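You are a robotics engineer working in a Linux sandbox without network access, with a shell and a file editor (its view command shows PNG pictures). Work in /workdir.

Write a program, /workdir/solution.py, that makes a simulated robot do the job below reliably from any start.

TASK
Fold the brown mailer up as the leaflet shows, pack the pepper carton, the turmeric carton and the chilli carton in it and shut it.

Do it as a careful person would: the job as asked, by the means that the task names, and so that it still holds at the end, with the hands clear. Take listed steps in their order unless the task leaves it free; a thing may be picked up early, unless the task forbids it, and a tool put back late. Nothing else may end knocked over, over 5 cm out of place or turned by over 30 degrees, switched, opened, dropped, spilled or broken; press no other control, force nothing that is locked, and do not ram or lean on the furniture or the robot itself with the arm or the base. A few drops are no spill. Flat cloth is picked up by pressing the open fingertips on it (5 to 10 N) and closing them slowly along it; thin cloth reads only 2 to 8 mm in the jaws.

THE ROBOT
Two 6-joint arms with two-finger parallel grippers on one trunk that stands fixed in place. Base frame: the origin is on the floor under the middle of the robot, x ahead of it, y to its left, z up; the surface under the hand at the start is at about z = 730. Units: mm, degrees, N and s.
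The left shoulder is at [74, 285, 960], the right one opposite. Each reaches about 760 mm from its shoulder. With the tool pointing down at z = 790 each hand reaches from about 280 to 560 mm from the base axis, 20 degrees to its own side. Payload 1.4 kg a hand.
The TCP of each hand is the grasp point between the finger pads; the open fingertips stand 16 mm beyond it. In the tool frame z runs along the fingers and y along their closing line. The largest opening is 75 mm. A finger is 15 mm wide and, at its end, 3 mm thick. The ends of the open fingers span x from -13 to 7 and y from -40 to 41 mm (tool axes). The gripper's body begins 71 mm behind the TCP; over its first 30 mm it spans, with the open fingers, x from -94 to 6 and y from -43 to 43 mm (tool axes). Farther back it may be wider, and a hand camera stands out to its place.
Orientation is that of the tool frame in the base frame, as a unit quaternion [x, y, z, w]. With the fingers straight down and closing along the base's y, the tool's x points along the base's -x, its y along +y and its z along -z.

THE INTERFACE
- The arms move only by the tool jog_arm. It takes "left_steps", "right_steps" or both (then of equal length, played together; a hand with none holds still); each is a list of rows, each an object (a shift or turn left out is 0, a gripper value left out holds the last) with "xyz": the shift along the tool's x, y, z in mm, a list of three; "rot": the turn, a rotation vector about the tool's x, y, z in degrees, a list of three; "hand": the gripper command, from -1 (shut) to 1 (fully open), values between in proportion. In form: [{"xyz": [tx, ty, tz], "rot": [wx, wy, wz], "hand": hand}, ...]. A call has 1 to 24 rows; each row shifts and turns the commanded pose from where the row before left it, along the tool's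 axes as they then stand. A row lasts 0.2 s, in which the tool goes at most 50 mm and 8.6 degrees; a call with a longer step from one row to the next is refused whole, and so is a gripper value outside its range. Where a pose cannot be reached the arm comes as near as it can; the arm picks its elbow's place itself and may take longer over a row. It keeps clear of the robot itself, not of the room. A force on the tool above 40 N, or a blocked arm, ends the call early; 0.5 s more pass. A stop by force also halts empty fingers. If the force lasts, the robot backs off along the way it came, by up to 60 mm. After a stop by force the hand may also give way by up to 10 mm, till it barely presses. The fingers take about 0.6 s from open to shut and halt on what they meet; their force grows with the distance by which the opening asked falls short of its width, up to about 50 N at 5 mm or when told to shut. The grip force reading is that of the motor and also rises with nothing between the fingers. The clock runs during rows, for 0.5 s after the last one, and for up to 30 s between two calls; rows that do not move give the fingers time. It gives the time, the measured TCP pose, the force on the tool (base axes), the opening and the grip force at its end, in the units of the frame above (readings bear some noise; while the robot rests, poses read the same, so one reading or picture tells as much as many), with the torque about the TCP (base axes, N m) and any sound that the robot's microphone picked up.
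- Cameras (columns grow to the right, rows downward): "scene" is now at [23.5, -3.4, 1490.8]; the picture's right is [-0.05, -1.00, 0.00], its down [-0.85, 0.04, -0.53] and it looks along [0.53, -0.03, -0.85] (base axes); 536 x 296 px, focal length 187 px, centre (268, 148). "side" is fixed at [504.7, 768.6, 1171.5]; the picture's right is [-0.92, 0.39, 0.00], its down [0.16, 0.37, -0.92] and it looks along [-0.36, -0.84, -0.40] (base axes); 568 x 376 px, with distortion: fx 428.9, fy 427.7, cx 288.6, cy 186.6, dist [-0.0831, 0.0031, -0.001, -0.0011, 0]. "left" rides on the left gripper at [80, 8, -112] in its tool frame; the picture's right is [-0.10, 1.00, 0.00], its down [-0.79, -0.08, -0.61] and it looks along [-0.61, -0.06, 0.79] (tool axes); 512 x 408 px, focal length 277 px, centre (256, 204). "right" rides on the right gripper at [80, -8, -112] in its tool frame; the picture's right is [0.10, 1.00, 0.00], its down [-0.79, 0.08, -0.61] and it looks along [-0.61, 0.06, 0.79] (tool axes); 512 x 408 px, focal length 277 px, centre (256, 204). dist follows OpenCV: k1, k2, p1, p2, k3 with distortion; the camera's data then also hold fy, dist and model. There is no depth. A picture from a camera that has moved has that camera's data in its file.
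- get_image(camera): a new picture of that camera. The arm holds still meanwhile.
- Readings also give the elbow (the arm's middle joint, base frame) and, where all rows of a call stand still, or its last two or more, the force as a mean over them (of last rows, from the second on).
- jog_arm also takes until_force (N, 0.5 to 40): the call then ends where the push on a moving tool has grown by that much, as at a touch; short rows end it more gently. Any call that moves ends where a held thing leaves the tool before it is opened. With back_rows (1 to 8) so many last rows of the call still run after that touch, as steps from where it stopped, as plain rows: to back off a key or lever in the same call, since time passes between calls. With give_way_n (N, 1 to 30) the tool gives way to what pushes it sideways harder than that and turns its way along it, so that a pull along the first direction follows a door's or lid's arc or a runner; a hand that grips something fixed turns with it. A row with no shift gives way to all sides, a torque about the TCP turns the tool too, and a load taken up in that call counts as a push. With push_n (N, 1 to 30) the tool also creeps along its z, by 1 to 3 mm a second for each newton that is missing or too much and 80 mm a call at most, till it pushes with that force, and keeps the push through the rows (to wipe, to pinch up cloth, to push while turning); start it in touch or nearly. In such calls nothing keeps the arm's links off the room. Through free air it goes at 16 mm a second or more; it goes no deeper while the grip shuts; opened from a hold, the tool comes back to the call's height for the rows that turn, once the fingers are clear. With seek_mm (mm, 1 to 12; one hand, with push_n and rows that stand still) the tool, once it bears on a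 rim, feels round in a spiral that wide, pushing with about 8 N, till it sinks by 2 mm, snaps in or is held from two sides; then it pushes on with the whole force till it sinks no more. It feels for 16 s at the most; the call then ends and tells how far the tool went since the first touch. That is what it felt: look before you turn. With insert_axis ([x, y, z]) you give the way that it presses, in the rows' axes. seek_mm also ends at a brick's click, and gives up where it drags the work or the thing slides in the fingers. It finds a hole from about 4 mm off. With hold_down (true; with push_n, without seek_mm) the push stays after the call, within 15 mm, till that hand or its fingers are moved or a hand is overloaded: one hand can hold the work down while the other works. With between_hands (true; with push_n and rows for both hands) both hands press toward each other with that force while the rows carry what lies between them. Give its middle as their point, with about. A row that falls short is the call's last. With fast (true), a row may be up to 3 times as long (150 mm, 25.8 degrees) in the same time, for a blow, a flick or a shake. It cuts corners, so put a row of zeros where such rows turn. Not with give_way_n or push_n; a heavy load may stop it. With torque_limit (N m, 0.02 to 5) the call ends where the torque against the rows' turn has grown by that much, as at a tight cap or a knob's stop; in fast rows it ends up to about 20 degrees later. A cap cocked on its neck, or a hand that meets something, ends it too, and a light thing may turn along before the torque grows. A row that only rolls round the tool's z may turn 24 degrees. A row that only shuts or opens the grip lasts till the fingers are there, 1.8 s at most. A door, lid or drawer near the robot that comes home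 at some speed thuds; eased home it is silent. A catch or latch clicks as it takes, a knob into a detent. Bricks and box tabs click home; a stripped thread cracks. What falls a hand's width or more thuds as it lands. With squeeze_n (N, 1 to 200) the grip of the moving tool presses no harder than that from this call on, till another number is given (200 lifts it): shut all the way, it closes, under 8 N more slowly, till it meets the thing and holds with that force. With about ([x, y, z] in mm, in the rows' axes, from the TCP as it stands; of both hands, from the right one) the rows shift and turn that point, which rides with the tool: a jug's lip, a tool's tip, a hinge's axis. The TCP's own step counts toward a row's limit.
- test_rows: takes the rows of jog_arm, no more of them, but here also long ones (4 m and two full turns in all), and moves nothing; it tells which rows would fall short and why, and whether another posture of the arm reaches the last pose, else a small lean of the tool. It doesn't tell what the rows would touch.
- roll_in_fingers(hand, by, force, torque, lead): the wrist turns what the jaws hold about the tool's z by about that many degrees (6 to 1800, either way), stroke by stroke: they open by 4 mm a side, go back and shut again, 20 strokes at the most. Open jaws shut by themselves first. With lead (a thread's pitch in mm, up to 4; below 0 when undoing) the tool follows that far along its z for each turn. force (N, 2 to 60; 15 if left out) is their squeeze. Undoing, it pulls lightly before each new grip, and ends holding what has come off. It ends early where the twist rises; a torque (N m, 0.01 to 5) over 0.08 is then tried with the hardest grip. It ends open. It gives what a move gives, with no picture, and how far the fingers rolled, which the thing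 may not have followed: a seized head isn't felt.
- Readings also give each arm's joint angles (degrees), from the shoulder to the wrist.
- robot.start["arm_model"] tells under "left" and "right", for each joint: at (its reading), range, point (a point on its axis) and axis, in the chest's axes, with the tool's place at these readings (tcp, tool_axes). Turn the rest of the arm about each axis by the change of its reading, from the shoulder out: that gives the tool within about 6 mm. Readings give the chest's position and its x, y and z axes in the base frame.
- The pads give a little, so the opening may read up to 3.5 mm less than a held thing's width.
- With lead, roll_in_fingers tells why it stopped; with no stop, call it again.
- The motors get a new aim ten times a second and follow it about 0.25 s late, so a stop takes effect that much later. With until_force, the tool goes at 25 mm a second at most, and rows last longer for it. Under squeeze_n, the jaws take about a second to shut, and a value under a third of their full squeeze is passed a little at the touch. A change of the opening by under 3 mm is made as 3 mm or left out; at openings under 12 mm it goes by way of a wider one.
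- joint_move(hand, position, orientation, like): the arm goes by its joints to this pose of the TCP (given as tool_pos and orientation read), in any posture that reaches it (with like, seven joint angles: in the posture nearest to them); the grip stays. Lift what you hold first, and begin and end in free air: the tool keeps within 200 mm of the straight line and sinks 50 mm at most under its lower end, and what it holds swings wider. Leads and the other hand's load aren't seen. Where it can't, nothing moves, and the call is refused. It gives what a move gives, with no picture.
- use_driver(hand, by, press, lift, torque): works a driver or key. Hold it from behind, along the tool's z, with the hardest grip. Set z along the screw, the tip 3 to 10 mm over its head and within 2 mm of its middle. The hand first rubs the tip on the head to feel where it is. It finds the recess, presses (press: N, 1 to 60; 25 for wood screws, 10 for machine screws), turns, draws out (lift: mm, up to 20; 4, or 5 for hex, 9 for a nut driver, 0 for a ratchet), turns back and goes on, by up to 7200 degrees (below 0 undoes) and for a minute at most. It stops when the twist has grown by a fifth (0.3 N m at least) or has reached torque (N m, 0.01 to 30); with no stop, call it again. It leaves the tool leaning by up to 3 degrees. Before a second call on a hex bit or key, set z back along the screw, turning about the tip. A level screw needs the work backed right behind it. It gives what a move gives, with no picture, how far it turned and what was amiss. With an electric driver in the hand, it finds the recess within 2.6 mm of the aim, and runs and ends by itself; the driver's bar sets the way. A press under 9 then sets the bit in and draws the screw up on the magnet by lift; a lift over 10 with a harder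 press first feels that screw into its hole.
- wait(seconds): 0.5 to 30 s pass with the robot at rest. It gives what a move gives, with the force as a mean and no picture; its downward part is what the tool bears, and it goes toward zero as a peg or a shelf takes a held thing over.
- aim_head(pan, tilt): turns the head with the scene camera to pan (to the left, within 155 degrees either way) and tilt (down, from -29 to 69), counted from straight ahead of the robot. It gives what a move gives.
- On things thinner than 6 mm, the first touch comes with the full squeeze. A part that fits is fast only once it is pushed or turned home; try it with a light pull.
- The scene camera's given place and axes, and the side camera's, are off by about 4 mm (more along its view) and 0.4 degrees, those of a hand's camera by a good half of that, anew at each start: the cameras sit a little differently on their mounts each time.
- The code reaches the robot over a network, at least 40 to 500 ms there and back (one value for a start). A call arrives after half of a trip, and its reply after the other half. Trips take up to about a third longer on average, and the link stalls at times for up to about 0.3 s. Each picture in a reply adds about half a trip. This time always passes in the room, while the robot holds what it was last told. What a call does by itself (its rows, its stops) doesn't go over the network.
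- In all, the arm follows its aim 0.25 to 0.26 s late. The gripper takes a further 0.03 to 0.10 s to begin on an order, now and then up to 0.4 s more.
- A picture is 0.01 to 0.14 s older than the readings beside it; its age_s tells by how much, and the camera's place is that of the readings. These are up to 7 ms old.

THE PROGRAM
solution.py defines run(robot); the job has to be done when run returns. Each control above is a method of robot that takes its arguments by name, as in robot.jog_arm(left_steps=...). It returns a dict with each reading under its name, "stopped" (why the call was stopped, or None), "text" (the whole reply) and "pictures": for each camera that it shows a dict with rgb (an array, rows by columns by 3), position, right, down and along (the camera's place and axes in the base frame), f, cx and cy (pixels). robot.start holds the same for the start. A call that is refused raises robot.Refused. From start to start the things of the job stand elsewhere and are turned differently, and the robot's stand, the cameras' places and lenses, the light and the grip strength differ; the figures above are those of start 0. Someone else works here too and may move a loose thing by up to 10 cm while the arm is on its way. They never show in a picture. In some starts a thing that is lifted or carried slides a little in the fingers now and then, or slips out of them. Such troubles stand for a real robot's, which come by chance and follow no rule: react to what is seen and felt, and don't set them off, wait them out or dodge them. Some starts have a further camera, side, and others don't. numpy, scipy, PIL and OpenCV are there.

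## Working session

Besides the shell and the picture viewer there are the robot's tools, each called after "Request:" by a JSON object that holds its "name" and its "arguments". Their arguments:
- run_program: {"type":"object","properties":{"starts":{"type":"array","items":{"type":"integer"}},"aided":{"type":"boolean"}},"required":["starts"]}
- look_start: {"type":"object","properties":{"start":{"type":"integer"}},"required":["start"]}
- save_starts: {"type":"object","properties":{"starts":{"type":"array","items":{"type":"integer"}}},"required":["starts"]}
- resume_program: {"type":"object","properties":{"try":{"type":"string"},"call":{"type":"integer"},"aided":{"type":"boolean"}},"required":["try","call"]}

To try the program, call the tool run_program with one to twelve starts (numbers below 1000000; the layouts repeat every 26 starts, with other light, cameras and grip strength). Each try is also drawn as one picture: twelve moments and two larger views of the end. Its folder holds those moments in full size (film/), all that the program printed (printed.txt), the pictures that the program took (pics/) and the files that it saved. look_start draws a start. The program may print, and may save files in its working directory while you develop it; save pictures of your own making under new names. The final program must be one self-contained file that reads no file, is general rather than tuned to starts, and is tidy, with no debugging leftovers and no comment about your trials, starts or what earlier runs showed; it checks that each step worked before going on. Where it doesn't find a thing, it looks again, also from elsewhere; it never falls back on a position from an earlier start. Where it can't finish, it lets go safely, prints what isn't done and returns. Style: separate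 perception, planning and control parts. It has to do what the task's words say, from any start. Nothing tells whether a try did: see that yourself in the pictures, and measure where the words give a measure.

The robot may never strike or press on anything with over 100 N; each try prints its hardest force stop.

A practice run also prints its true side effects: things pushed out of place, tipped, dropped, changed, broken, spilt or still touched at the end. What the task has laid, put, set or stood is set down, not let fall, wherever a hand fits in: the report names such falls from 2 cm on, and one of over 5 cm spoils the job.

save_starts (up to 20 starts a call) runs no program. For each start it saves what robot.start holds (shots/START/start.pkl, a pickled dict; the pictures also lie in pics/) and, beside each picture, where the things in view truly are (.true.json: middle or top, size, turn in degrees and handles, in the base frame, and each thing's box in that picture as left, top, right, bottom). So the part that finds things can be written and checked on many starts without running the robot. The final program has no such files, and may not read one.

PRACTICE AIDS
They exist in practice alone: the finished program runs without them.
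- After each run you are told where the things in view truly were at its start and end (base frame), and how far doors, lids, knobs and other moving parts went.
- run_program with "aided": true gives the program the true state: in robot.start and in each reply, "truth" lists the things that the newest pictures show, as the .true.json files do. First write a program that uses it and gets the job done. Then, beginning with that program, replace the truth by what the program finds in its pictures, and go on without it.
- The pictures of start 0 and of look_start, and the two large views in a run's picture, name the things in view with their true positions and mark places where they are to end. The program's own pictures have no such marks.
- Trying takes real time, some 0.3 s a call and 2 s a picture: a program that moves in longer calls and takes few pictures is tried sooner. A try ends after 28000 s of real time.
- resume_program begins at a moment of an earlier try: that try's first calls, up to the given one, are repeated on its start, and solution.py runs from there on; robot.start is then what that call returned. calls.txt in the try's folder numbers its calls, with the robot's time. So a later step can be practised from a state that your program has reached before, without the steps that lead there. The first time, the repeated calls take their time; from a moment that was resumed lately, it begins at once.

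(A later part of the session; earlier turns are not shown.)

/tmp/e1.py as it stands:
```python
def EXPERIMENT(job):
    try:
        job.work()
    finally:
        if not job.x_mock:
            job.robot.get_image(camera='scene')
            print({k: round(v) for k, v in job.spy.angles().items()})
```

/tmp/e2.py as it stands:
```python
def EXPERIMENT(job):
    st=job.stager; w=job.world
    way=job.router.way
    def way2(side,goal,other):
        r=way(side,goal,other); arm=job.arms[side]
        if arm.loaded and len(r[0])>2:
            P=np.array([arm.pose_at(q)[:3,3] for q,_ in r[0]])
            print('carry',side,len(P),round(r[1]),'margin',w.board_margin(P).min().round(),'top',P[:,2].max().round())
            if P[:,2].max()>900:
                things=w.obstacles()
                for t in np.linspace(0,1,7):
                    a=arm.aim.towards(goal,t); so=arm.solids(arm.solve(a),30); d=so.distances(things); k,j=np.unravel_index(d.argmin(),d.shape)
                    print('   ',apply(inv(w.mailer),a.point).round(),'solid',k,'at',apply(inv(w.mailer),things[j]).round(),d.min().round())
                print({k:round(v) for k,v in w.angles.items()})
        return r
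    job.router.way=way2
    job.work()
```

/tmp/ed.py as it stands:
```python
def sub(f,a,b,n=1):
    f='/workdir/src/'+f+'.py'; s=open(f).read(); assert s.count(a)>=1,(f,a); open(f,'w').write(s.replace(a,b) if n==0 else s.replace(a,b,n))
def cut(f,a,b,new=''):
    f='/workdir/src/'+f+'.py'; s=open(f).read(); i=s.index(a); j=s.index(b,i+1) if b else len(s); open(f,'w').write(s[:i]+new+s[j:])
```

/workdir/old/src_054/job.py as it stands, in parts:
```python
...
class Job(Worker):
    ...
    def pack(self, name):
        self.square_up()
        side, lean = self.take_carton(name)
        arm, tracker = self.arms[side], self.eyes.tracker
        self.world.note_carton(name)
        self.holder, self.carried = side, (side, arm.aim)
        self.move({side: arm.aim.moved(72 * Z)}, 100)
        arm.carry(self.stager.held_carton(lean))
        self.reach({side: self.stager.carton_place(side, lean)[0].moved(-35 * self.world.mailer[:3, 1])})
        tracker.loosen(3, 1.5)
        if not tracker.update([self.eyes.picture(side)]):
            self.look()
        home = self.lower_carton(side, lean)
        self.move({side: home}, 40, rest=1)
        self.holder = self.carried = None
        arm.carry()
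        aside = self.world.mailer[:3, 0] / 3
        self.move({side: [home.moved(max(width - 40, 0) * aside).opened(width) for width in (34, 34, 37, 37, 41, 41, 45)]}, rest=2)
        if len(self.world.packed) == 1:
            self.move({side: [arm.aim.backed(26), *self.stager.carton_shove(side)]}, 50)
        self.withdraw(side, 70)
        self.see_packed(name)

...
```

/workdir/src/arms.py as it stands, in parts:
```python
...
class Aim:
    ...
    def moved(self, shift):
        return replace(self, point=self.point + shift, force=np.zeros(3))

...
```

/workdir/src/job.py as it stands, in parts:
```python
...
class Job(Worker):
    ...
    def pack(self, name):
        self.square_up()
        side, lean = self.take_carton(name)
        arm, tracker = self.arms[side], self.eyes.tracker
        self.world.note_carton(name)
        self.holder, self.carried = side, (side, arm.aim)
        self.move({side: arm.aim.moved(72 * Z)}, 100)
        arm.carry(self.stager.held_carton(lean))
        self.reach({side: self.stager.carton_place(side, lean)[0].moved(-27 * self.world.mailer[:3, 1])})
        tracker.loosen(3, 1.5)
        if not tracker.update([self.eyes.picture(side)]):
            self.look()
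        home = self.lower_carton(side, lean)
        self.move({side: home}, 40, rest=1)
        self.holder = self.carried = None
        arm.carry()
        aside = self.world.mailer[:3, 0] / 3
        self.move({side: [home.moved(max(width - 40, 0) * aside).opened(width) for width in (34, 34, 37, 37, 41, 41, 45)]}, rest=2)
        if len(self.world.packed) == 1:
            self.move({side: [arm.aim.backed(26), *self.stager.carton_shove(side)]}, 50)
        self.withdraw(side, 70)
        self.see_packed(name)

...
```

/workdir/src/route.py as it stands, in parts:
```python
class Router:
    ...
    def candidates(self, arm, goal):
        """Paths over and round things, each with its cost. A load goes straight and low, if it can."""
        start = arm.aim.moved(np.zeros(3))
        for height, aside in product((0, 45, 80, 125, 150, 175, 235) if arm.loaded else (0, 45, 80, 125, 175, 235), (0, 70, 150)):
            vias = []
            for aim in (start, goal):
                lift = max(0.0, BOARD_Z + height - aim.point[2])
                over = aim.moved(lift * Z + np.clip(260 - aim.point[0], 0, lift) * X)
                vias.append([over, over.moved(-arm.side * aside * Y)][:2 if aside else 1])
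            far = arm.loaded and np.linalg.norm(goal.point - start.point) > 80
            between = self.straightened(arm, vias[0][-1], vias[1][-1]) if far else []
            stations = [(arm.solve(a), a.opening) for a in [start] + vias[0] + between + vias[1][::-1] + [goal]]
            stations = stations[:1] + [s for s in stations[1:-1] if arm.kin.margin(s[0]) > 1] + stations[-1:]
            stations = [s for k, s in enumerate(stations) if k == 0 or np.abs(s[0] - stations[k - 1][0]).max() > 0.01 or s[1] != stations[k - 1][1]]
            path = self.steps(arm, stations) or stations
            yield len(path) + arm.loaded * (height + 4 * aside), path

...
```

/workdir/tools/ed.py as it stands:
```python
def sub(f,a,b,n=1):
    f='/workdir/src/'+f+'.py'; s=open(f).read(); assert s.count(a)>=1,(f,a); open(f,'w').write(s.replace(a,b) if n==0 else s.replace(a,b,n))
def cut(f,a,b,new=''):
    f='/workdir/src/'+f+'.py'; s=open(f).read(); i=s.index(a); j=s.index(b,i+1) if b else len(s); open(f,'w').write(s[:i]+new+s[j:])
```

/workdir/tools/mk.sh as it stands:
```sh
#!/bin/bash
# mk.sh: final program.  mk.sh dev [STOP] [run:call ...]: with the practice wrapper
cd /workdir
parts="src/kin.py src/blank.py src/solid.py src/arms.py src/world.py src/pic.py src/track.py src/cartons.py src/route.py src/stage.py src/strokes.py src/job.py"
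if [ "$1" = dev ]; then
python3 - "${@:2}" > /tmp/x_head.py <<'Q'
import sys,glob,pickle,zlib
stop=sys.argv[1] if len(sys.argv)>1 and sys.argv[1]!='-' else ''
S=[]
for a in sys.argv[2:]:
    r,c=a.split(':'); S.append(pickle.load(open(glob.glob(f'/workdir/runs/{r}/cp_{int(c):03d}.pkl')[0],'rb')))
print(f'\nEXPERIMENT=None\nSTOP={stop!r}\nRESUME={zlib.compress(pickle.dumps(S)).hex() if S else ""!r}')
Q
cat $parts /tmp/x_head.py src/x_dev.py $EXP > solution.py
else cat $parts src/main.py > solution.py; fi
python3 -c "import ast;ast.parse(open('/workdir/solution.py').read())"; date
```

```bash
cd /workdir/tools && python3 - <<'Q'
from ed import *
sub('route','(0, 45, 80, 125, 150, 175, 235) if arm.loaded else (0, 45, 80, 125, 175, 235)','(0, 45, 80, 125, 175, 210, 240)')
sub('route','A load goes straight and low, if it can.','A load goes straight, so that it stays over the board.')
sub('job','moved(-27 * self.world.mailer','moved(-35 * self.world.mailer')
Q
cd /workdir; EXP=/tmp/e2.py tools/mk.sh dev; for s in 19,0,23 2,10,7; do (START=$s python3 tools/mock.py 2>&1 | grep -v "lm=\|rm=" | cut -c1-150 > /tmp/mock_$s.txt) & done; wait; cat /tmp/mock_*.txt | grep -v "cpu\|solid\|front" | tr '\n' '|' | sed 's/####/\n/g; s/carry//g; s/margin/m/g'; rm /tmp/mock_*.txt; EXP=/tmp/e1.py tools/mk.sh dev; rm -rf old/src_055; cp -r src old/src_055
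```

```text
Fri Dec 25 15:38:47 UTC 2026


 start 19| -1 8 0 m 75.0 top 840.0| 1 22 0 m 65.0 top 995.0| 1 22 0 m 58.0 top 995.0|ALL DONE 576.0999999999948|

 start 0| 244s pinch_wall/reach    !!lplat=7| -1 19 0 m 79.0 top 881.0| 1 14 0 m 139.0 top 929.0| 1 18 0 m 85.0 top 930.0| 609s work/close_row    !!arms=17j5| 611s work/close_row    !!rplat=9 lplat=9|ALL DONE 698.1000000000074|

 start 23| -1 12 0 m 73.0 top 837.0| 1 21 0 m 63.0 top 998.0| 1 22 0 m 33.0 top 995.0|ALL DONE 581.9999999999953|

 start 2| -1 12 0 m 71.0 top 840.0| 1 18 0 m 62.0 top 996.0| 1 22 0 m 34.0 top 995.0|ALL DONE 589.9999999999961|

 start 10| -1 8 0 m 122.0 top 837.0| 1 20 0 m 87.0 top 996.0| 1 21 0 m 80.0 top 996.0|ALL DONE 586.3999999999958|

 start 7| -1 8 0 m 122.0 top 835.0| 1 22 0 m 20.0 top 995.0| 1 20 0 m 87.0 top 996.0|ALL DONE 571.799999999994|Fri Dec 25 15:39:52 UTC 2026
```

Request:
{"name": "run_program", "arguments": {"starts": [26,52,75,108,116,106,110,113,118,122,124,126], "aided": true}}

```text
start 26: the program ran to its end; ended at 178 s after 99 calls; force stops 0; side effects: none; picture: runs/055_start26/film.png
truly, at the start (base frame, mm): brown mailer middle [237.0, -30.0, 741.0], turned -90.0 degrees; pepper carton middle [276.0, 310.0, 748.0], turned -164.0 degrees; brown mailer inside top [241.0, -30.0, 742.0], turned -90.0 degrees; turmeric carton middle [217.0, -333.0, 748.0], turned -117.0 degrees; chilli carton middle [354.0, -392.0, 748.0], turned 95.0 degrees; brown mailer left back ear middle [307.0, 73.0, 741.0], turned to 0.0 degrees (shut 90.0, open 0.0); brown mailer left outer wall middle [237.0, 82.0, 741.0], turned to 0.0 degrees (shut 90.0, open 0.0); brown mailer left wall top middle [237.0, 110.0, 741.0], turned to -0.0 degrees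 (shut 90.0, open 0.0); brown mailer back wall middle [309.0, -30.0, 741.0], turned to -0.0 degrees (shut 90.0, open 0.0); brown mailer left inner wall middle [237.0, 138.0, 741.0], turned to -0.0 degrees (shut 90.0, open 0.0); sample parcel work board middle [305.0, -30.0, 735.0], turned -90.0 degrees; brown mailer right inner wall middle [237.0, -198.0, 741.0], turned to -0.0 degrees (shut 90.0, open 0.0); brown mailer left lid wing middle [381.0, 66.0, 741.0], turned to 0.0 degrees (shut 90.0, open 0.0); brown mailer left front ear middle [167.0, 73.0, 741.0], turned to -0.0 degrees (shut 90.0, open 0.0); brown mailer right wall top middle [237.0, -170.0, 741.0], turned to -0.0 degrees (shut 90.0, open 0.0); brown mailer lid middle [380.0, -30.0, 741.0], turned to -0.0 degrees (shut 90.0, open 0.0)
truly, at the end (base frame, mm): brown mailer middle [343.0, 34.0, 741.0], turned 144.0 degrees; pepper carton middle [360.0, 333.0, 748.0], turned -166.0 degrees; brown mailer inside top [340.0, 31.0, 742.0], turned 144.0 degrees; turmeric carton middle [217.0, -333.0, 748.0], turned -117.0 degrees; chilli carton middle [354.0, -392.0, 748.0], turned 95.0 degrees; brown mailer left back ear middle [384.0, -84.0, 741.0], turned to 1.4 degrees (shut 90.0, open 0.0); brown mailer front wall middle [385.0, 92.0, 741.0], turned to -0.7 degrees (shut 90.0, open 0.0); brown mailer left lid wing middle [335.0, -139.0, 741.0], turned to 0.7 degrees (shut 90.0, open 0.0); brown mailer right front ear middle [301.0, 152.0, 741.0], turned to 0.3 degrees (shut 90.0, open 0.0); brown mailer back wall middle [300.0, -24.0, 741.0], turned to 0.2 degrees (shut 90.0, open 0.0); sample parcel work board middle [305.0, -30.0, 735.0], turned -90.0 degrees; brown mailer lid middle [258.0, -81.0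, 741.0], turned to 0.3 degrees (shut 90.0, open 0.0); brown mailer left outer wall middle [433.0, -32.0, 742.0], turned to 0.8 degrees (shut 90.0, open 0.0); brown mailer left wall top middle [455.0, -49.0, 742.0], turned to 1.3 degrees (shut 90.0, open 0.0); brown mailer right outer wall middle [252.0, 100.0, 741.0], turned to -0.1 degrees (shut 90.0, open 0.0); brown mailer left inner wall middle [478.0, -66.0, 744.0], turned to 1.4 degrees (shut 90.0, open 0.0)
truly, parts that move: brown mailer left back ear turns from 90 (shut) to 0 (open) degrees: 0 at the start, 0 to 1.9 on the way, 1.4 at the end; brown mailer left outer wall turns from 90 (shut) to 0 (open) degrees: 0 at the start, 0 to 6.2 on the way, 0.8 at the end; brown mailer left wall top turns from 90 (shut) to 0 (open) degrees: -0 at the start, -0 to 2.6 on the way, 1.3 at the end; brown mailer back wall turns from 90 (shut) to 0 (open) degrees: -0 at the start, -0.3 to 0.2 on the way, 0.2 at the end; brown mailer left inner wall turns from 90 (shut) to 0 (open) degrees: -0 at the start, -0 to 2.4 on the way, 1.4 at the end; brown mailer right inner wall turns from 90 (shut) to 0 (open) degrees: -0 at the start, -0 to -0 on the way, -0 at the end; brown mailer left lid wing turns from 90 (shut) to 0 (open) degrees: 0 at the start, 0 to 0.7 on the way, 0.7 at the end; brown mailer left front ear turns from 90 (shut) to 0 (open) degrees: -0 at the start, -0 to 0.3 on the way, 0.3 at the end
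#0 0s looking for the blank
#11 14s folding the front wall up
While laying the blank straight: right hand out of reach, approached as far as the arm can.
{'bearL': 1, 'outerL': 1, 'topL': 1, 'back': 0, 'innerL': 1, 'innerR': 0, 'wingL': 1, 'fearL': 0, 'topR': 0, 'lid': 0, 'outerR': 0, 'bearR': 0, 'fearR': 0, 'wingR': 0, 'tuck': 0, 'front': -1}
CRASH ensure:1888 < ensure:2480 < lay_blank:1926 < fold_front:1948 < action2:2474 < ensure:1883 Failure('laying the blank straight')

start 52: the program ran to its end; ended at 132 s after 91 calls; force stops 0; side effects: none; picture: runs/055_start52/film.png
truly, at the start (base frame, mm): brown mailer middle [237.0, -30.0, 741.0], turned -90.0 degrees; pepper carton middle [276.0, 310.0, 748.0], turned -164.0 degrees; brown mailer inside top [241.0, -30.0, 742.0], turned -90.0 degrees; turmeric carton middle [217.0, -333.0, 748.0], turned -117.0 degrees; chilli carton middle [354.0, -392.0, 748.0], turned 95.0 degrees; brown mailer left back ear middle [307.0, 73.0, 741.0], turned to 0.0 degrees (shut 90.0, open 0.0); brown mailer left outer wall middle [237.0, 82.0, 741.0], turned to 0.0 degrees (shut 90.0, open 0.0); brown mailer left wall top middle [237.0, 110.0, 741.0], turned to -0.0 degrees (shut 90.0, open 0.0); brown mailer back wall middle [309.0, -30.0, 741.0], turned to -0.0 degrees (shut 90.0, open 0.0); sample parcel work board middle [305.0, -30.0, 735.0], turned -90.0 degrees; brown mailer left inner wall middle [237.0, 138.0, 741.0], turned to -0.0 degrees (shut 90.0, open 0.0); brown mailer left lid wing middle [381.0, 66.0, 741.0], turned to 0.0 degrees (shut 90.0, open 0.0); brown mailer left front ear middle [167.0, 73.0, 741.0], turned to -0.0 degrees (shut 90.0, open 0.0); brown mailer right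 inner wall middle [237.0, -198.0, 741.0], turned to -0.0 degrees (shut 90.0, open 0.0); brown mailer lid middle [380.0, -30.0, 741.0], turned to -0.0 degrees (shut 90.0, open 0.0); brown mailer front wall middle [165.0, -30.0, 741.0], turned to 0.0 degrees (shut 90.0, open 0.0)
truly, at the end (base frame, mm): brown mailer middle [404.0, 7.0, 741.0], turned 88.0 degrees; pepper carton middle [361.0, 331.0, 748.0], turned -167.0 degrees; brown mailer inside top [400.0, 7.0, 742.0], turned 88.0 degrees; turmeric carton middle [217.0, -333.0, 748.0], turned -117.0 degrees; chilli carton middle [354.0, -392.0, 748.0], turned 95.0 degrees; brown mailer left outer wall middle [400.0, -105.0, 741.0], turned to -0.0 degrees (shut 90.0, open 0.0); brown mailer right outer wall middle [408.0, 118.0, 741.0], turned to -0.0 degrees (shut 90.0, open 0.0); brown mailer left wall top middle [399.0, -134.0, 741.0], turned to 0.4 degrees (shut 90.0, open 0.0); brown mailer right back ear middle [338.0, 112.0, 741.0], turned to 0.1 degrees (shut 90.0, open 0.0); brown mailer left back ear middle [330.0, -94.0, 741.0], turned to 0.2 degrees (shut 90.0, open 0.0); brown mailer right wall top middle [410.0, 147.0, 741.0], turned to 0.2 degrees (shut 90.0, open 0.0); brown mailer left inner wall middle [397.0, -161.0, 741.0], turned to -0.0 degrees (shut 90.0, open 0.0); brown mailer right inner wall middle [411.0, 174.0, 741.0], turned to -0.0 degrees (shut 90.0, open 0.0); brown mailer left front ear middle [470.0, -99.0, 741.0], turned to 0.1 degrees (shut 90.0, open 0.0); brown mailer right front ear middle [478.0, 107.0, 741.0], turned to 0.1 degrees (shut 90.0, open 0.0); sample parcel work board middle [305.0, -30.0, 735.0], turned -90.0 degrees
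truly, parts that move: brown mailer left back ear turns from 90 (shut) to 0 (open) degrees: 0 at the start, 0 to 0.3 on the way, 0.2 at the end; brown mailer left outer wall turns from 90 (shut) to 0 (open) degrees: 0 at the start, 0 to 0.1 on the way, -0 at the end; brown mailer left wall top turns from 90 (shut) to 0 (open) degrees: -0 at the start, -0 to 0.4 on the way, 0.4 at the end; brown mailer back wall turns from 90 (shut) to 0 (open) degrees: -0 at the start, -0.1 to 0.1 on the way, -0 at the end; brown mailer left inner wall turns from 90 (shut) to 0 (open) degrees: -0 at the start, -0 to -0 on the way, -0 at the end; brown mailer left lid wing turns from 90 (shut) to 0 (open) degrees: 0 at the start, -0.1 to 0.3 on the way, 0.3 at the end; brown mailer left front ear turns from 90 (shut) to 0 (open) degrees: -0 at the start, -0 to 0.1 on the way, 0.1 at the end; brown mailer right inner wall turns from 90 (shut) to 0 (open) degrees: -0 at the start, -0 to -0 on the way, -0 at the end
#0 0s looking for the blank
#11 12s folding the front wall up
{'bearL': 0, 'outerL': 0, 'topL': 0, 'back': 0, 'innerL': 0, 'wingL': 0, 'fearL': 0, 'innerR': 0, 'lid': 0, 'front': 0, 'topR': 0, 'outerR': 0, 'bearR': 0, 'fearR': 0, 'wingR': 0, 'tuck': 0}
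CRASH ensure:1888 < ensure:2480 < lay_blank:1926 < fold_front:1948 < action2:2474 < ensure:1883 Failure('laying the blank straight')

start 75: the program ran to its end; ended at 613 s after 328 calls; force stops 0; side effects: none; picture: runs/055_start75/film.png
truly, at the start (base frame, mm): brown mailer middle [472.0, -66.0, 741.0], turned -45.0 degrees; pepper carton middle [371.0, 169.0, 748.0], turned 134.0 degrees; brown mailer inside top [474.0, -63.0, 742.0], turned -45.0 degrees; turmeric carton middle [725.0, -185.0, 748.0], turned -118.0 degrees; chilli carton middle [712.0, -289.0, 748.0], turned 156.0 degrees; brown mailer left inner wall middle [353.0, 53.0, 741.0], turned to -0.0 degrees (shut 90.0, open 0.0); brown mailer left wall top middle [372.0, 33.0, 741.0], turned to -0.0 degrees (shut 90.0, open 0.0); brown mailer left outer wall middle [392.0, 13.0, 741.0], turned to 0.0 degrees (shut 90.0, open 0.0); brown mailer left back ear middle [448.0, 57.0, 741.0], turned to 0.0 degrees (shut 90.0, open 0.0); brown mailer left front ear middle [349.0, -43.0, 741.0], turned to -0.0 degrees (shut 90.0, open 0.0); brown mailer left lid wing middle [505.0, 104.0, 741.0], turned to 0.0 degrees (shut 90.0, open 0.0); brown mailer back wall middle [523.0, -15.0, 741.0], turned to -0.0 degrees (shut 90.0, open 0.0); sample parcel work board middle [520.0, -18.0, 735.0], turned -45.0 degrees; brown mailer front wall middle [421.0, -116.0, 741.0], turned to 0.0 degrees (shut 90.0, open 0.0); brown mailer right front ear middle [495.0, -188.0, 741.0], turned to -0.0 degrees (shut 90.0, open 0.0); brown mailer lid middle [573.0, 35.0, 741.0], turned to -0.0 degrees (shut 90.0, open 0.0)
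truly, at the end (base frame, mm): brown mailer middle [400.0, -3.0, 741.0], turned -94.0 degrees; pepper carton middle [415.0, 43.0, 750.0], turned 83.0 degrees; brown mailer inside top [404.0, -4.0, 742.0], turned -94.0 degrees; turmeric carton middle [409.0, 4.0, 750.0], turned -98.0 degrees; chilli carton middle [405.0, -36.0, 750.0], turned 82.0 degrees; brown mailer right wall top middle [395.0, -87.0, 793.0], turned to 88.2 degrees (shut 90.0, open 0.0); brown mailer left wall top middle [406.0, 80.0, 793.0], turned to 91.3 degrees (shut 90.0, open 0.0); brown mailer right lid wing middle [394.0, -76.0, 775.0], turned to 103.3 degrees (shut 90.0, open 0.0); brown mailer right front ear middle [368.0, -85.0, 766.0], turned to 89.4 degrees (shut 90.0, open 0.0); brown mailer right inner wall middle [395.0, -84.0, 768.0], turned to 90.9 degrees (shut 90.0, open 0.0); brown mailer right outer wall middle [395.0, -89.0, 767.0], turned to 89.5 degrees (shut 90.0, open 0.0); brown mailer left front ear middle [379.0, 82.0, 766.0], turned to 89.4 degrees (shut 90.0, open 0.0); brown mailer left lid wing middle [404.0, 73.0, 774.0], turned to 92.7 degrees (shut 90.0, open 0.0); brown mailer lid middle [400.0, -3.0, 793.0], turned to 88.1 degrees (shut 90.0, open 0.0); brown mailer left outer wall middle [406.0, 83.0, 767.0], turned to 89.5 degrees (shut 90.0, open 0.0); brown mailer left inner wall middle [405.0, 77.0, 768.0], turned to 87.9 degrees (shut 90.0, open 0.0)
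truly, parts that move: brown mailer left inner wall turns from 90 (shut) to 0 (open) degrees: -0 at the start, -0 to 105.2 on the way, 87.9 at the end; brown mailer left wall top turns from 90 (shut) to 0 (open) degrees: -0 at the start, -0.8 to 101 on the way, 91.3 at the end; brown mailer left outer wall turns from 90 (shut) to 0 (open) degrees: 0 at the start, -0.2 to 90.5 on the way, 89.5 at the end; brown mailer left back ear turns from 90 (shut) to 0 (open) degrees: 0 at the start, -34.2 to 171.9 on the way, 89.4 at the end; brown mailer left front ear turns from 90 (shut) to 0 (open) degrees: -0 at the start, -4.3 to 172 on the way, 89.4 at the end; brown mailer left lid wing turns from 90 (shut) to 0 (open) degrees: 0 at the start, -8 to 172.1 on the way, 92.7 at the end; brown mailer back wall turns from 90 (shut) to 0 (open) degrees: -0 at the start, -0.1 to 154.7 on the way, 91.5 at the end; brown mailer front wall turns from 90 (shut) to 0 (open) degrees: 0 at the start, 0 to 146.5 on the way, 89 at the end
#0 0s looking for the blank
#11 14s folding the front wall up
#74 108s lifting the lid
#94 148s folding the back wall up
#104 176s folding the ears in
#119 206s folding the ears in
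#126 219s folding the ears in
#142 251s folding the ears in
#149 264s rolling the side walls in
#173 315s rolling the side walls in
#195 359s packing the pepper carton
#212 391s packing the turmeric carton
#239 444s packing the chilli carton
#265 493s pushing the cartons together
#275 508s shutting the lid
{'innerL': 88, 'topL': 91, 'outerL': 90, 'bearL': 89, 'fearL': 89, 'wingL': 93, 'back': 92, 'front': 89, 'fearR': 89, 'lid': 88, 'outerR': 90, 'topR': 88, 'innerR': 91, 'bearR': 89, 'wingR': 103, 'tuck': 92}
ALL DONE 610.2

start 108: the program ran to its end; ended at 131 s after 85 calls; force stops 0; side effects: none; picture: runs/055_start108/film.png
truly, at the start (base frame, mm): brown mailer middle [472.0, -66.0, 741.0], turned -45.0 degrees; pepper carton middle [397.0, 173.0, 748.0], turned -70.0 degrees; brown mailer inside top [474.0, -63.0, 742.0], turned -45.0 degrees; turmeric carton middle [610.0, -318.0, 748.0], turned 28.0 degrees; chilli carton middle [689.0, -200.0, 748.0], turned -80.0 degrees; brown mailer left inner wall middle [353.0, 53.0, 741.0], turned to -0.0 degrees (shut 90.0, open 0.0); brown mailer left wall top middle [372.0, 33.0, 741.0], turned to -0.0 degrees (shut 90.0, open 0.0); brown mailer left outer wall middle [392.0, 13.0, 741.0], turned to 0.0 degrees (shut 90.0, open 0.0); brown mailer left back ear middle [448.0, 57.0, 741.0], turned to 0.0 degrees (shut 90.0, open 0.0); brown mailer left front ear middle [349.0, -43.0, 741.0], turned to -0.0 degrees (shut 90.0, open 0.0); brown mailer left lid wing middle [505.0, 104.0, 741.0], turned to 0.0 degrees (shut 90.0, open 0.0); brown mailer back wall middle [523.0, -15.0, 741.0], turned to -0.0 degrees (shut 90.0, open 0.0); brown mailer front wall middle [421.0, -116.0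, 741.0], turned to 0.0 degrees (shut 90.0, open 0.0); sample parcel work board middle [520.0, -18.0, 735.0], turned -45.0 degrees; brown mailer lid middle [573.0, 35.0, 741.0], turned to -0.0 degrees (shut 90.0, open 0.0); brown mailer tuck flap middle [621.0, 83.0, 741.0], turned to -0.0 degrees (shut 90.0, open 0.0)
truly, at the end (base frame, mm): brown mailer middle [364.0, 6.0, 741.0], turned -79.0 degrees; pepper carton middle [483.0, 225.0, 748.0], turned -87.0 degrees; brown mailer inside top [368.0, 7.0, 742.0], turned -79.0 degrees; turmeric carton middle [609.0, -318.0, 748.0], turned 28.0 degrees; chilli carton middle [689.0, -200.0, 748.0], turned -80.0 degrees; brown mailer right outer wall middle [386.0, -104.0, 741.0], turned to 0.1 degrees (shut 90.0, open 0.0); brown mailer right front ear middle [315.0, -109.0, 741.0], turned to 0.1 degrees (shut 90.0, open 0.0); brown mailer left outer wall middle [342.0, 116.0, 741.0], turned to -0.0 degrees (shut 90.0, open 0.0); brown mailer right wall top middle [391.0, -132.0, 741.0], turned to 0.0 degrees (shut 90.0, open 0.0); brown mailer left wall top middle [336.0, 144.0, 741.0], turned to 0.3 degrees (shut 90.0, open 0.0); brown mailer left inner wall middle [331.0, 171.0, 741.0], turned to 0.0 degrees (shut 90.0, open 0.0); brown mailer right inner wall middle [397.0, -159.0, 741.0], turned to 0.0 degrees (shut 90.0, open 0.0); brown mailer left back ear middle [412.0, 121.0, 741.0], turned to -0.0 degrees (shut 90.0, open 0.0); brown mailer left front ear middle [275.0, 93.0, 741.0], turned to 0.1 degrees (shut 90.0, open 0.0); brown mailer right back ear middle [453.0, -81.0, 741.0], turned to 0.2 degrees (shut 90.0, open 0.0); brown mailer front wall middle [294.0, -8.0, 741.0], turned to 0.2 degrees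 (shut 90.0, open 0.0)
truly, parts that move: brown mailer left inner wall turns from 90 (shut) to 0 (open) degrees: -0 at the start, -0 to -0 on the way, 0 at the end; brown mailer left wall top turns from 90 (shut) to 0 (open) degrees: -0 at the start, -0 to 0.3 on the way, 0.3 at the end; brown mailer left outer wall turns from 90 (shut) to 0 (open) degrees: 0 at the start, -0.5 to 0.2 on the way, -0 at the end; brown mailer left back ear turns from 90 (shut) to 0 (open) degrees: 0 at the start, -0.5 to 0.1 on the way, -0 at the end; brown mailer left front ear turns from 90 (shut) to 0 (open) degrees: -0 at the start, -0 to 0.1 on the way, 0.1 at the end; brown mailer left lid wing turns from 90 (shut) to 0 (open) degrees: 0 at the start, 0 to 0.1 on the way, 0.1 at the end; brown mailer back wall turns from 90 (shut) to 0 (open) degrees: -0 at the start, -0.1 to -0 on the way, -0 at the end; brown mailer front wall turns from 90 (shut) to 0 (open) degrees: 0 at the start, 0 to 0.3 on the way, 0.2 at the end
#0 0s looking for the blank
#11 14s folding the front wall up
{'innerL': 0, 'topL': 0, 'outerL': 0, 'bearL': 0, 'fearL': 0, 'wingL': 0, 'back': 0, 'front': 0, 'lid': 0, 'tuck': 0, 'fearR': 0, 'outerR': 0, 'topR': 0, 'innerR': 0, 'bearR': 0}
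CRASH ensure:1888 < ensure:2480 < lay_blank:1926 < fold_front:1948 < action2:2474 < ensure:1883 Failure('laying the blank straight')

start 116: the program ran to its end; ended at 636 s after 362 calls; force stops 0; side effects: none; picture: runs/055_start116/film.png
truly, at the start (base frame, mm): brown mailer middle [401.0, 5.0, 741.0], turned -45.0 degrees; pepper carton middle [269.0, 255.0, 748.0], turned -87.0 degrees; brown mailer inside top [404.0, 8.0, 742.0], turned -45.0 degrees; turmeric carton middle [562.0, -238.0, 748.0], turned 148.0 degrees; chilli carton middle [467.0, -187.0, 748.0], turned 124.0 degrees; brown mailer left wall top middle [302.0, 104.0, 741.0], turned to -0.0 degrees (shut 90.0, open 0.0); brown mailer left outer wall middle [322.0, 84.0, 741.0], turned to 0.0 degrees (shut 90.0, open 0.0); brown mailer left inner wall middle [282.0, 124.0, 741.0], turned to -0.0 degrees (shut 90.0, open 0.0); brown mailer left back ear middle [378.0, 128.0, 741.0], turned to 0.0 degrees (shut 90.0, open 0.0); brown mailer left front ear middle [278.0, 28.0, 741.0], turned to -0.0 degrees (shut 90.0, open 0.0); brown mailer left lid wing middle [434.0, 175.0, 741.0], turned to 0.0 degrees (shut 90.0, open 0.0); brown mailer back wall middle [452.0, 56.0, 741.0], turned to -0.0 degrees (shut 90.0, open 0.0); sample parcel work board middle [449.0, 53.0, 735.0], turned -45.0 degrees; brown mailer front wall middle [350.0, -46.0, 741.0], turned to 0.0 degrees (shut 90.0, open 0.0); brown mailer lid middle [502.0, 106.0, 741.0], turned to -0.0 degrees (shut 90.0, open 0.0); brown mailer right front ear middle [424.0, -117.0, 741.0], turned to -0.0 degrees (shut 90.0, open 0.0)
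truly, at the end (base frame, mm): brown mailer middle [379.0, 10.0, 741.0], turned -92.0 degrees; pepper carton middle [388.0, 52.0, 750.0], turned -94.0 degrees; brown mailer inside top [383.0, 10.0, 742.0], turned -92.0 degrees; turmeric carton middle [387.0, 13.0, 750.0], turned 86.0 degrees; chilli carton middle [384.0, -28.0, 750.0], turned 85.0 degrees; brown mailer left wall top middle [382.0, 94.0, 793.0], turned to 90.8 degrees (shut 90.0, open 0.0); brown mailer right wall top middle [376.0, -73.0, 793.0], turned to 85.9 degrees (shut 90.0, open 0.0); brown mailer left front ear middle [355.0, 95.0, 766.0], turned to 89.4 degrees (shut 90.0, open 0.0); brown mailer right front ear middle [349.0, -72.0, 766.0], turned to 89.4 degrees (shut 90.0, open 0.0); brown mailer left lid wing middle [381.0, 87.0, 773.0], turned to 91.6 degrees (shut 90.0, open 0.0); brown mailer right lid wing middle [375.0, -63.0, 773.0], turned to 103.3 degrees (shut 90.0, open 0.0); brown mailer left inner wall middle [382.0, 91.0, 768.0], turned to 88.4 degrees (shut 90.0, open 0.0); brown mailer left outer wall middle [382.0, 96.0, 767.0], turned to 89.5 degrees (shut 90.0, open 0.0); brown mailer right inner wall middle [376.0, -71.0, 768.0], turned to 93.3 degrees (shut 90.0, open 0.0); brown mailer right outer wall middle [376.0, -76.0, 767.0], turned to 89.5 degrees (shut 90.0, open 0.0); brown mailer lid middle [379.0, 10.0, 792.0], turned to 89.8 degrees (shut 90.0, open 0.0)
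truly, parts that move: brown mailer left wall top turns from 90 (shut) to 0 (open) degrees: -0 at the start, -1 to 103.4 on the way, 90.8 at the end; brown mailer left outer wall turns from 90 (shut) to 0 (open) degrees: 0 at the start, -0.2 to 90.5 on the way, 89.5 at the end; brown mailer left inner wall turns from 90 (shut) to 0 (open) degrees: -0 at the start, -0 to 109.8 on the way, 88.4 at the end; brown mailer left back ear turns from 90 (shut) to 0 (open) degrees: 0 at the start, -40.1 to 172 on the way, 89.4 at the end; brown mailer left front ear turns from 90 (shut) to 0 (open) degrees: -0 at the start, -0.4 to 172 on the way, 89.4 at the end; brown mailer left lid wing turns from 90 (shut) to 0 (open) degrees: 0 at the start, -6.2 to 172 on the way, 91.6 at the end; brown mailer back wall turns from 90 (shut) to 0 (open) degrees: -0 at the start, -0 to 156.1 on the way, 91.5 at the end; brown mailer front wall turns from 90 (shut) to 0 (open) degrees: 0 at the start, 0 to 144.2 on the way, 89 at the end
#0 0s looking for the blank
#11 12s folding the front wall up
#83 113s lifting the lid
#105 164s folding the back wall up
#115 191s folding the ears in
#130 220s folding the ears in
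#137 233s folding the ears in
#153 262s folding the ears in
#160 275s rolling the side walls in
#193 336s rolling the side walls in
#216 378s packing the pepper carton
#255 444s packing the turmeric carton
#273 478s packing the chilli carton
#299 521s pushing the cartons together
#309 536s shutting the lid
{'topL': 91, 'outerL': 90, 'innerL': 88, 'bearL': 89, 'fearL': 89, 'wingL': 92, 'back': 92, 'front': 89, 'lid': 90, 'fearR': 89, 'outerR': 90, 'topR': 86, 'innerR': 93, 'bearR': 89, 'wingR': 103, 'tuck': 90}
ALL DONE 633.8

start 106: the program ran to its end; ended at 629 s after 362 calls; force stops 0; side effects: none; picture: runs/055_start106/film.png
truly, at the start (base frame, mm): brown mailer middle [472.0, -66.0, 741.0], turned -45.0 degrees; pepper carton middle [385.0, 172.0, 748.0], turned -72.0 degrees; brown mailer inside top [474.0, -63.0, 742.0], turned -45.0 degrees; turmeric carton middle [704.0, -135.0, 748.0], turned -22.0 degrees; chilli carton middle [714.0, -325.0, 748.0], turned -17.0 degrees; brown mailer left inner wall middle [353.0, 53.0, 741.0], turned to -0.0 degrees (shut 90.0, open 0.0); brown mailer left wall top middle [372.0, 33.0, 741.0], turned to -0.0 degrees (shut 90.0, open 0.0); brown mailer left front ear middle [349.0, -43.0, 741.0], turned to -0.0 degrees (shut 90.0, open 0.0); brown mailer left outer wall middle [392.0, 13.0, 741.0], turned to 0.0 degrees (shut 90.0, open 0.0); brown mailer left back ear middle [448.0, 57.0, 741.0], turned to 0.0 degrees (shut 90.0, open 0.0); brown mailer front wall middle [421.0, -116.0, 741.0], turned to 0.0 degrees (shut 90.0, open 0.0); brown mailer left lid wing middle [505.0, 104.0, 741.0], turned to 0.0 degrees (shut 90.0, open 0.0); brown mailer right front ear middle [495.0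, -188.0, 741.0], turned to -0.0 degrees (shut 90.0, open 0.0); brown mailer back wall middle [523.0, -15.0, 741.0], turned to -0.0 degrees (shut 90.0, open 0.0); sample parcel work board middle [520.0, -18.0, 735.0], turned -45.0 degrees; brown mailer right outer wall middle [551.0, -145.0, 741.0], turned to 0.0 degrees (shut 90.0, open 0.0)
truly, at the end (base frame, mm): brown mailer middle [391.0, 0.0, 741.0], turned -93.0 degrees; pepper carton middle [404.0, 43.0, 750.0], turned -95.0 degrees; brown mailer inside top [395.0, -1.0, 742.0], turned -93.0 degrees; turmeric carton middle [396.0, 3.0, 750.0], turned -96.0 degrees; chilli carton middle [399.0, -38.0, 750.0], turned -95.0 degrees; brown mailer right wall top middle [387.0, -84.0, 793.0], turned to 89.5 degrees (shut 90.0, open 0.0); brown mailer left wall top middle [396.0, 83.0, 793.0], turned to 91.2 degrees (shut 90.0, open 0.0); brown mailer right front ear middle [360.0, -82.0, 766.0], turned to 89.4 degrees (shut 90.0, open 0.0); brown mailer right lid wing middle [386.0, -73.0, 774.0], turned to 103.3 degrees (shut 90.0, open 0.0); brown mailer left front ear middle [369.0, 85.0, 766.0], turned to 89.4 degrees (shut 90.0, open 0.0); brown mailer right inner wall middle [387.0, -81.0, 768.0], turned to 89.7 degrees (shut 90.0, open 0.0); brown mailer right outer wall middle [387.0, -86.0, 767.0], turned to 89.5 degrees (shut 90.0, open 0.0); brown mailer left lid wing middle [395.0, 77.0, 773.0], turned to 91.8 degrees (shut 90.0, open 0.0); brown mailer left outer wall middle [396.0, 86.0, 767.0], turned to 89.5 degrees (shut 90.0, open 0.0); brown mailer left inner wall middle [396.0, 80.0, 768.0], turned to 88.0 degrees (shut 90.0, open 0.0); brown mailer lid middle [391.0, 0.0, 792.0], turned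 to 89.5 degrees (shut 90.0, open 0.0)
truly, parts that move: brown mailer left inner wall turns from 90 (shut) to 0 (open) degrees: -0 at the start, -0 to 109.5 on the way, 88 at the end; brown mailer left wall top turns from 90 (shut) to 0 (open) degrees: -0 at the start, -0.8 to 102 on the way, 91.2 at the end; brown mailer left front ear turns from 90 (shut) to 0 (open) degrees: -0 at the start, -4.3 to 172 on the way, 89.4 at the end; brown mailer left outer wall turns from 90 (shut) to 0 (open) degrees: 0 at the start, -0.2 to 90.5 on the way, 89.5 at the end; brown mailer left back ear turns from 90 (shut) to 0 (open) degrees: 0 at the start, -35.5 to 168.9 on the way, 89.4 at the end; brown mailer front wall turns from 90 (shut) to 0 (open) degrees: 0 at the start, 0 to 146.5 on the way, 89 at the end; brown mailer left lid wing turns from 90 (shut) to 0 (open) degrees: 0 at the start, -6 to 172 on the way, 91.8 at the end; brown mailer right front ear turns from 90 (shut) to 0 (open) degrees: -0 at the start, -15.7 to 172 on the way, 89.4 at the end
#0 0s looking for the blank
#11 13s folding the front wall up
#83 112s lifting the lid
#103 151s folding the back wall up
#113 178s folding the ears in
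#128 208s folding the ears in
#135 221s folding the ears in
#151 251s folding the ears in
#158 264s rolling the side walls in
#182 312s rolling the side walls in
#205 353s packing the pepper carton
#230 399s packing the turmeric carton
#265 460s packing the chilli carton
#300 516s pushing the cartons together
#310 531s shutting the lid
{'innerL': 88, 'topL': 91, 'fearL': 89, 'outerL': 90, 'bearL': 89, 'front': 89, 'wingL': 92, 'fearR': 89, 'back': 92, 'outerR': 90, 'lid': 90, 'topR': 90, 'innerR': 90, 'tuck': 90, 'bearR': 89, 'wingR': 103}
ALL DONE 626.4

start 110: the program ran to its end; ended at 652 s after 357 calls; force stops 0; side effects: none; picture: runs/055_start110/film.png
truly, at the start (base frame, mm): brown mailer middle [472.0, 5.0, 741.0], turned -45.0 degrees; pepper carton middle [269.0, 75.0, 748.0], turned -116.0 degrees; brown mailer inside top [474.0, 8.0, 742.0], turned -45.0 degrees; turmeric carton middle [670.0, -270.0, 748.0], turned 139.0 degrees; chilli carton middle [755.0, -199.0, 748.0], turned -151.0 degrees; brown mailer left inner wall middle [353.0, 124.0, 741.0], turned to -0.0 degrees (shut 90.0, open 0.0); brown mailer left wall top middle [372.0, 104.0, 741.0], turned to -0.0 degrees (shut 90.0, open 0.0); brown mailer left outer wall middle [392.0, 84.0, 741.0], turned to 0.0 degrees (shut 90.0, open 0.0); brown mailer left front ear middle [349.0, 28.0, 741.0], turned to -0.0 degrees (shut 90.0, open 0.0); brown mailer left back ear middle [448.0, 128.0, 741.0], turned to 0.0 degrees (shut 90.0, open 0.0); brown mailer front wall middle [421.0, -46.0, 741.0], turned to 0.0 degrees (shut 90.0, open 0.0); brown mailer left lid wing middle [505.0, 175.0, 741.0], turned to 0.0 degrees (shut 90.0, open 0.0); brown mailer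 back wall middle [523.0, 56.0, 741.0], turned to -0.0 degrees (shut 90.0, open 0.0); sample parcel work board middle [520.0, 53.0, 735.0], turned -45.0 degrees; brown mailer lid middle [573.0, 106.0, 741.0], turned to -0.0 degrees (shut 90.0, open 0.0); brown mailer right front ear middle [495.0, -117.0, 741.0], turned to -0.0 degrees (shut 90.0, open 0.0)
truly, at the end (base frame, mm): brown mailer middle [402.0, 46.0, 741.0], turned -92.0 degrees; pepper carton middle [413.0, 91.0, 750.0], turned -99.0 degrees; brown mailer inside top [406.0, 46.0, 742.0], turned -92.0 degrees; turmeric carton middle [409.0, 51.0, 750.0], turned 81.0 degrees; chilli carton middle [410.0, 11.0, 750.0], turned 81.0 degrees; brown mailer right wall top middle [398.0, -38.0, 793.0], turned to 89.6 degrees (shut 90.0, open 0.0); brown mailer left wall top middle [405.0, 129.0, 793.0], turned to 89.1 degrees (shut 90.0, open 0.0); brown mailer right lid wing middle [397.0, -27.0, 775.0], turned to 103.3 degrees (shut 90.0, open 0.0); brown mailer right front ear middle [371.0, -37.0, 766.0], turned to 89.4 degrees (shut 90.0, open 0.0); brown mailer left front ear middle [378.0, 130.0, 766.0], turned to 89.4 degrees (shut 90.0, open 0.0); brown mailer left lid wing middle [404.0, 123.0, 774.0], turned to 92.0 degrees (shut 90.0, open 0.0); brown mailer right inner wall middle [398.0, -35.0, 768.0], turned to 89.6 degrees (shut 90.0, open 0.0); brown mailer right outer wall middle [398.0, -40.0, 767.0], turned to 89.5 degrees (shut 90.0, open 0.0); brown mailer left inner wall middle [405.0, 127.0, 768.0], turned to 90.1 degrees (shut 90.0, open 0.0); brown mailer left outer wall middle [405.0, 132.0, 767.0], turned to 89.5 degrees (shut 90.0, open 0.0); brown mailer lid middle [401.0,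 46.0, 793.0], turned to 88.4 degrees (shut 90.0, open 0.0)
truly, parts that move: brown mailer left inner wall turns from 90 (shut) to 0 (open) degrees: -0 at the start, -0 to 112 on the way, 90.1 at the end; brown mailer left wall top turns from 90 (shut) to 0 (open) degrees: -0 at the start, -0.8 to 100.6 on the way, 89.1 at the end; brown mailer left outer wall turns from 90 (shut) to 0 (open) degrees: 0 at the start, -0.2 to 90.5 on the way, 89.5 at the end; brown mailer left front ear turns from 90 (shut) to 0 (open) degrees: -0 at the start, -4.2 to 172 on the way, 89.4 at the end; brown mailer left back ear turns from 90 (shut) to 0 (open) degrees: 0 at the start, -36.8 to 172 on the way, 89.4 at the end; brown mailer front wall turns from 90 (shut) to 0 (open) degrees: 0 at the start, 0 to 145.4 on the way, 89 at the end; brown mailer left lid wing turns from 90 (shut) to 0 (open) degrees: 0 at the start, -5.5 to 172.1 on the way, 92 at the end; brown mailer back wall turns from 90 (shut) to 0 (open) degrees: -0 at the start, -0 to 155.4 on the way, 91.5 at the end
#0 0s looking for the blank
#11 13s folding the front wall up
#86 125s lifting the lid
#105 164s folding the back wall up
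#115 193s folding the ears in
#130 223s folding the ears in
#137 237s folding the ears in
#153 268s folding the ears in
#160 282s rolling the side walls in
#183 332s rolling the side walls in
#206 376s packing the pepper carton
#241 434s packing the turmeric carton
#259 469s packing the chilli carton
#294 532s pushing the cartons together
#304 549s shutting the lid
{'innerL': 90, 'topL': 89, 'outerL': 90, 'fearL': 89, 'bearL': 89, 'front': 89, 'wingL': 92, 'back': 92, 'lid': 88, 'fearR': 89, 'outerR': 90, 'topR': 90, 'innerR': 90, 'bearR': 89, 'tuck': 91, 'wingR': 103}
ALL DONE 649.6

start 113: the program ran to its end; ended at 689 s after 317 calls; force stops 0; side effects: none; picture: runs/055_start113/film.png
truly, at the start (base frame, mm): brown mailer middle [472.0, 5.0, 741.0], turned -45.0 degrees; pepper carton middle [313.0, 271.0, 748.0], turned -69.0 degrees; brown mailer inside top [474.0, 8.0, 742.0], turned -45.0 degrees; turmeric carton middle [637.0, -268.0, 748.0], turned -89.0 degrees; chilli carton middle [715.0, -231.0, 748.0], turned 35.0 degrees; brown mailer left inner wall middle [353.0, 124.0, 741.0], turned to -0.0 degrees (shut 90.0, open 0.0); brown mailer left wall top middle [372.0, 104.0, 741.0], turned to -0.0 degrees (shut 90.0, open 0.0); brown mailer left outer wall middle [392.0, 84.0, 741.0], turned to 0.0 degrees (shut 90.0, open 0.0); brown mailer left front ear middle [349.0, 28.0, 741.0], turned to -0.0 degrees (shut 90.0, open 0.0); brown mailer left back ear middle [448.0, 127.0, 741.0], turned to 0.0 degrees (shut 90.0, open 0.0); brown mailer front wall middle [421.0, -46.0, 741.0], turned to 0.0 degrees (shut 90.0, open 0.0); brown mailer left lid wing middle [505.0, 175.0, 741.0], turned to 0.0 degrees (shut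 90.0, open 0.0); brown mailer right front ear middle [495.0, -118.0, 741.0], turned to -0.0 degrees (shut 90.0, open 0.0); brown mailer back wall middle [523.0, 56.0, 741.0], turned to -0.0 degrees (shut 90.0, open 0.0); sample parcel work board middle [520.0, 53.0, 735.0], turned -45.0 degrees; brown mailer lid middle [573.0, 106.0, 741.0], turned to -0.0 degrees (shut 90.0, open 0.0)
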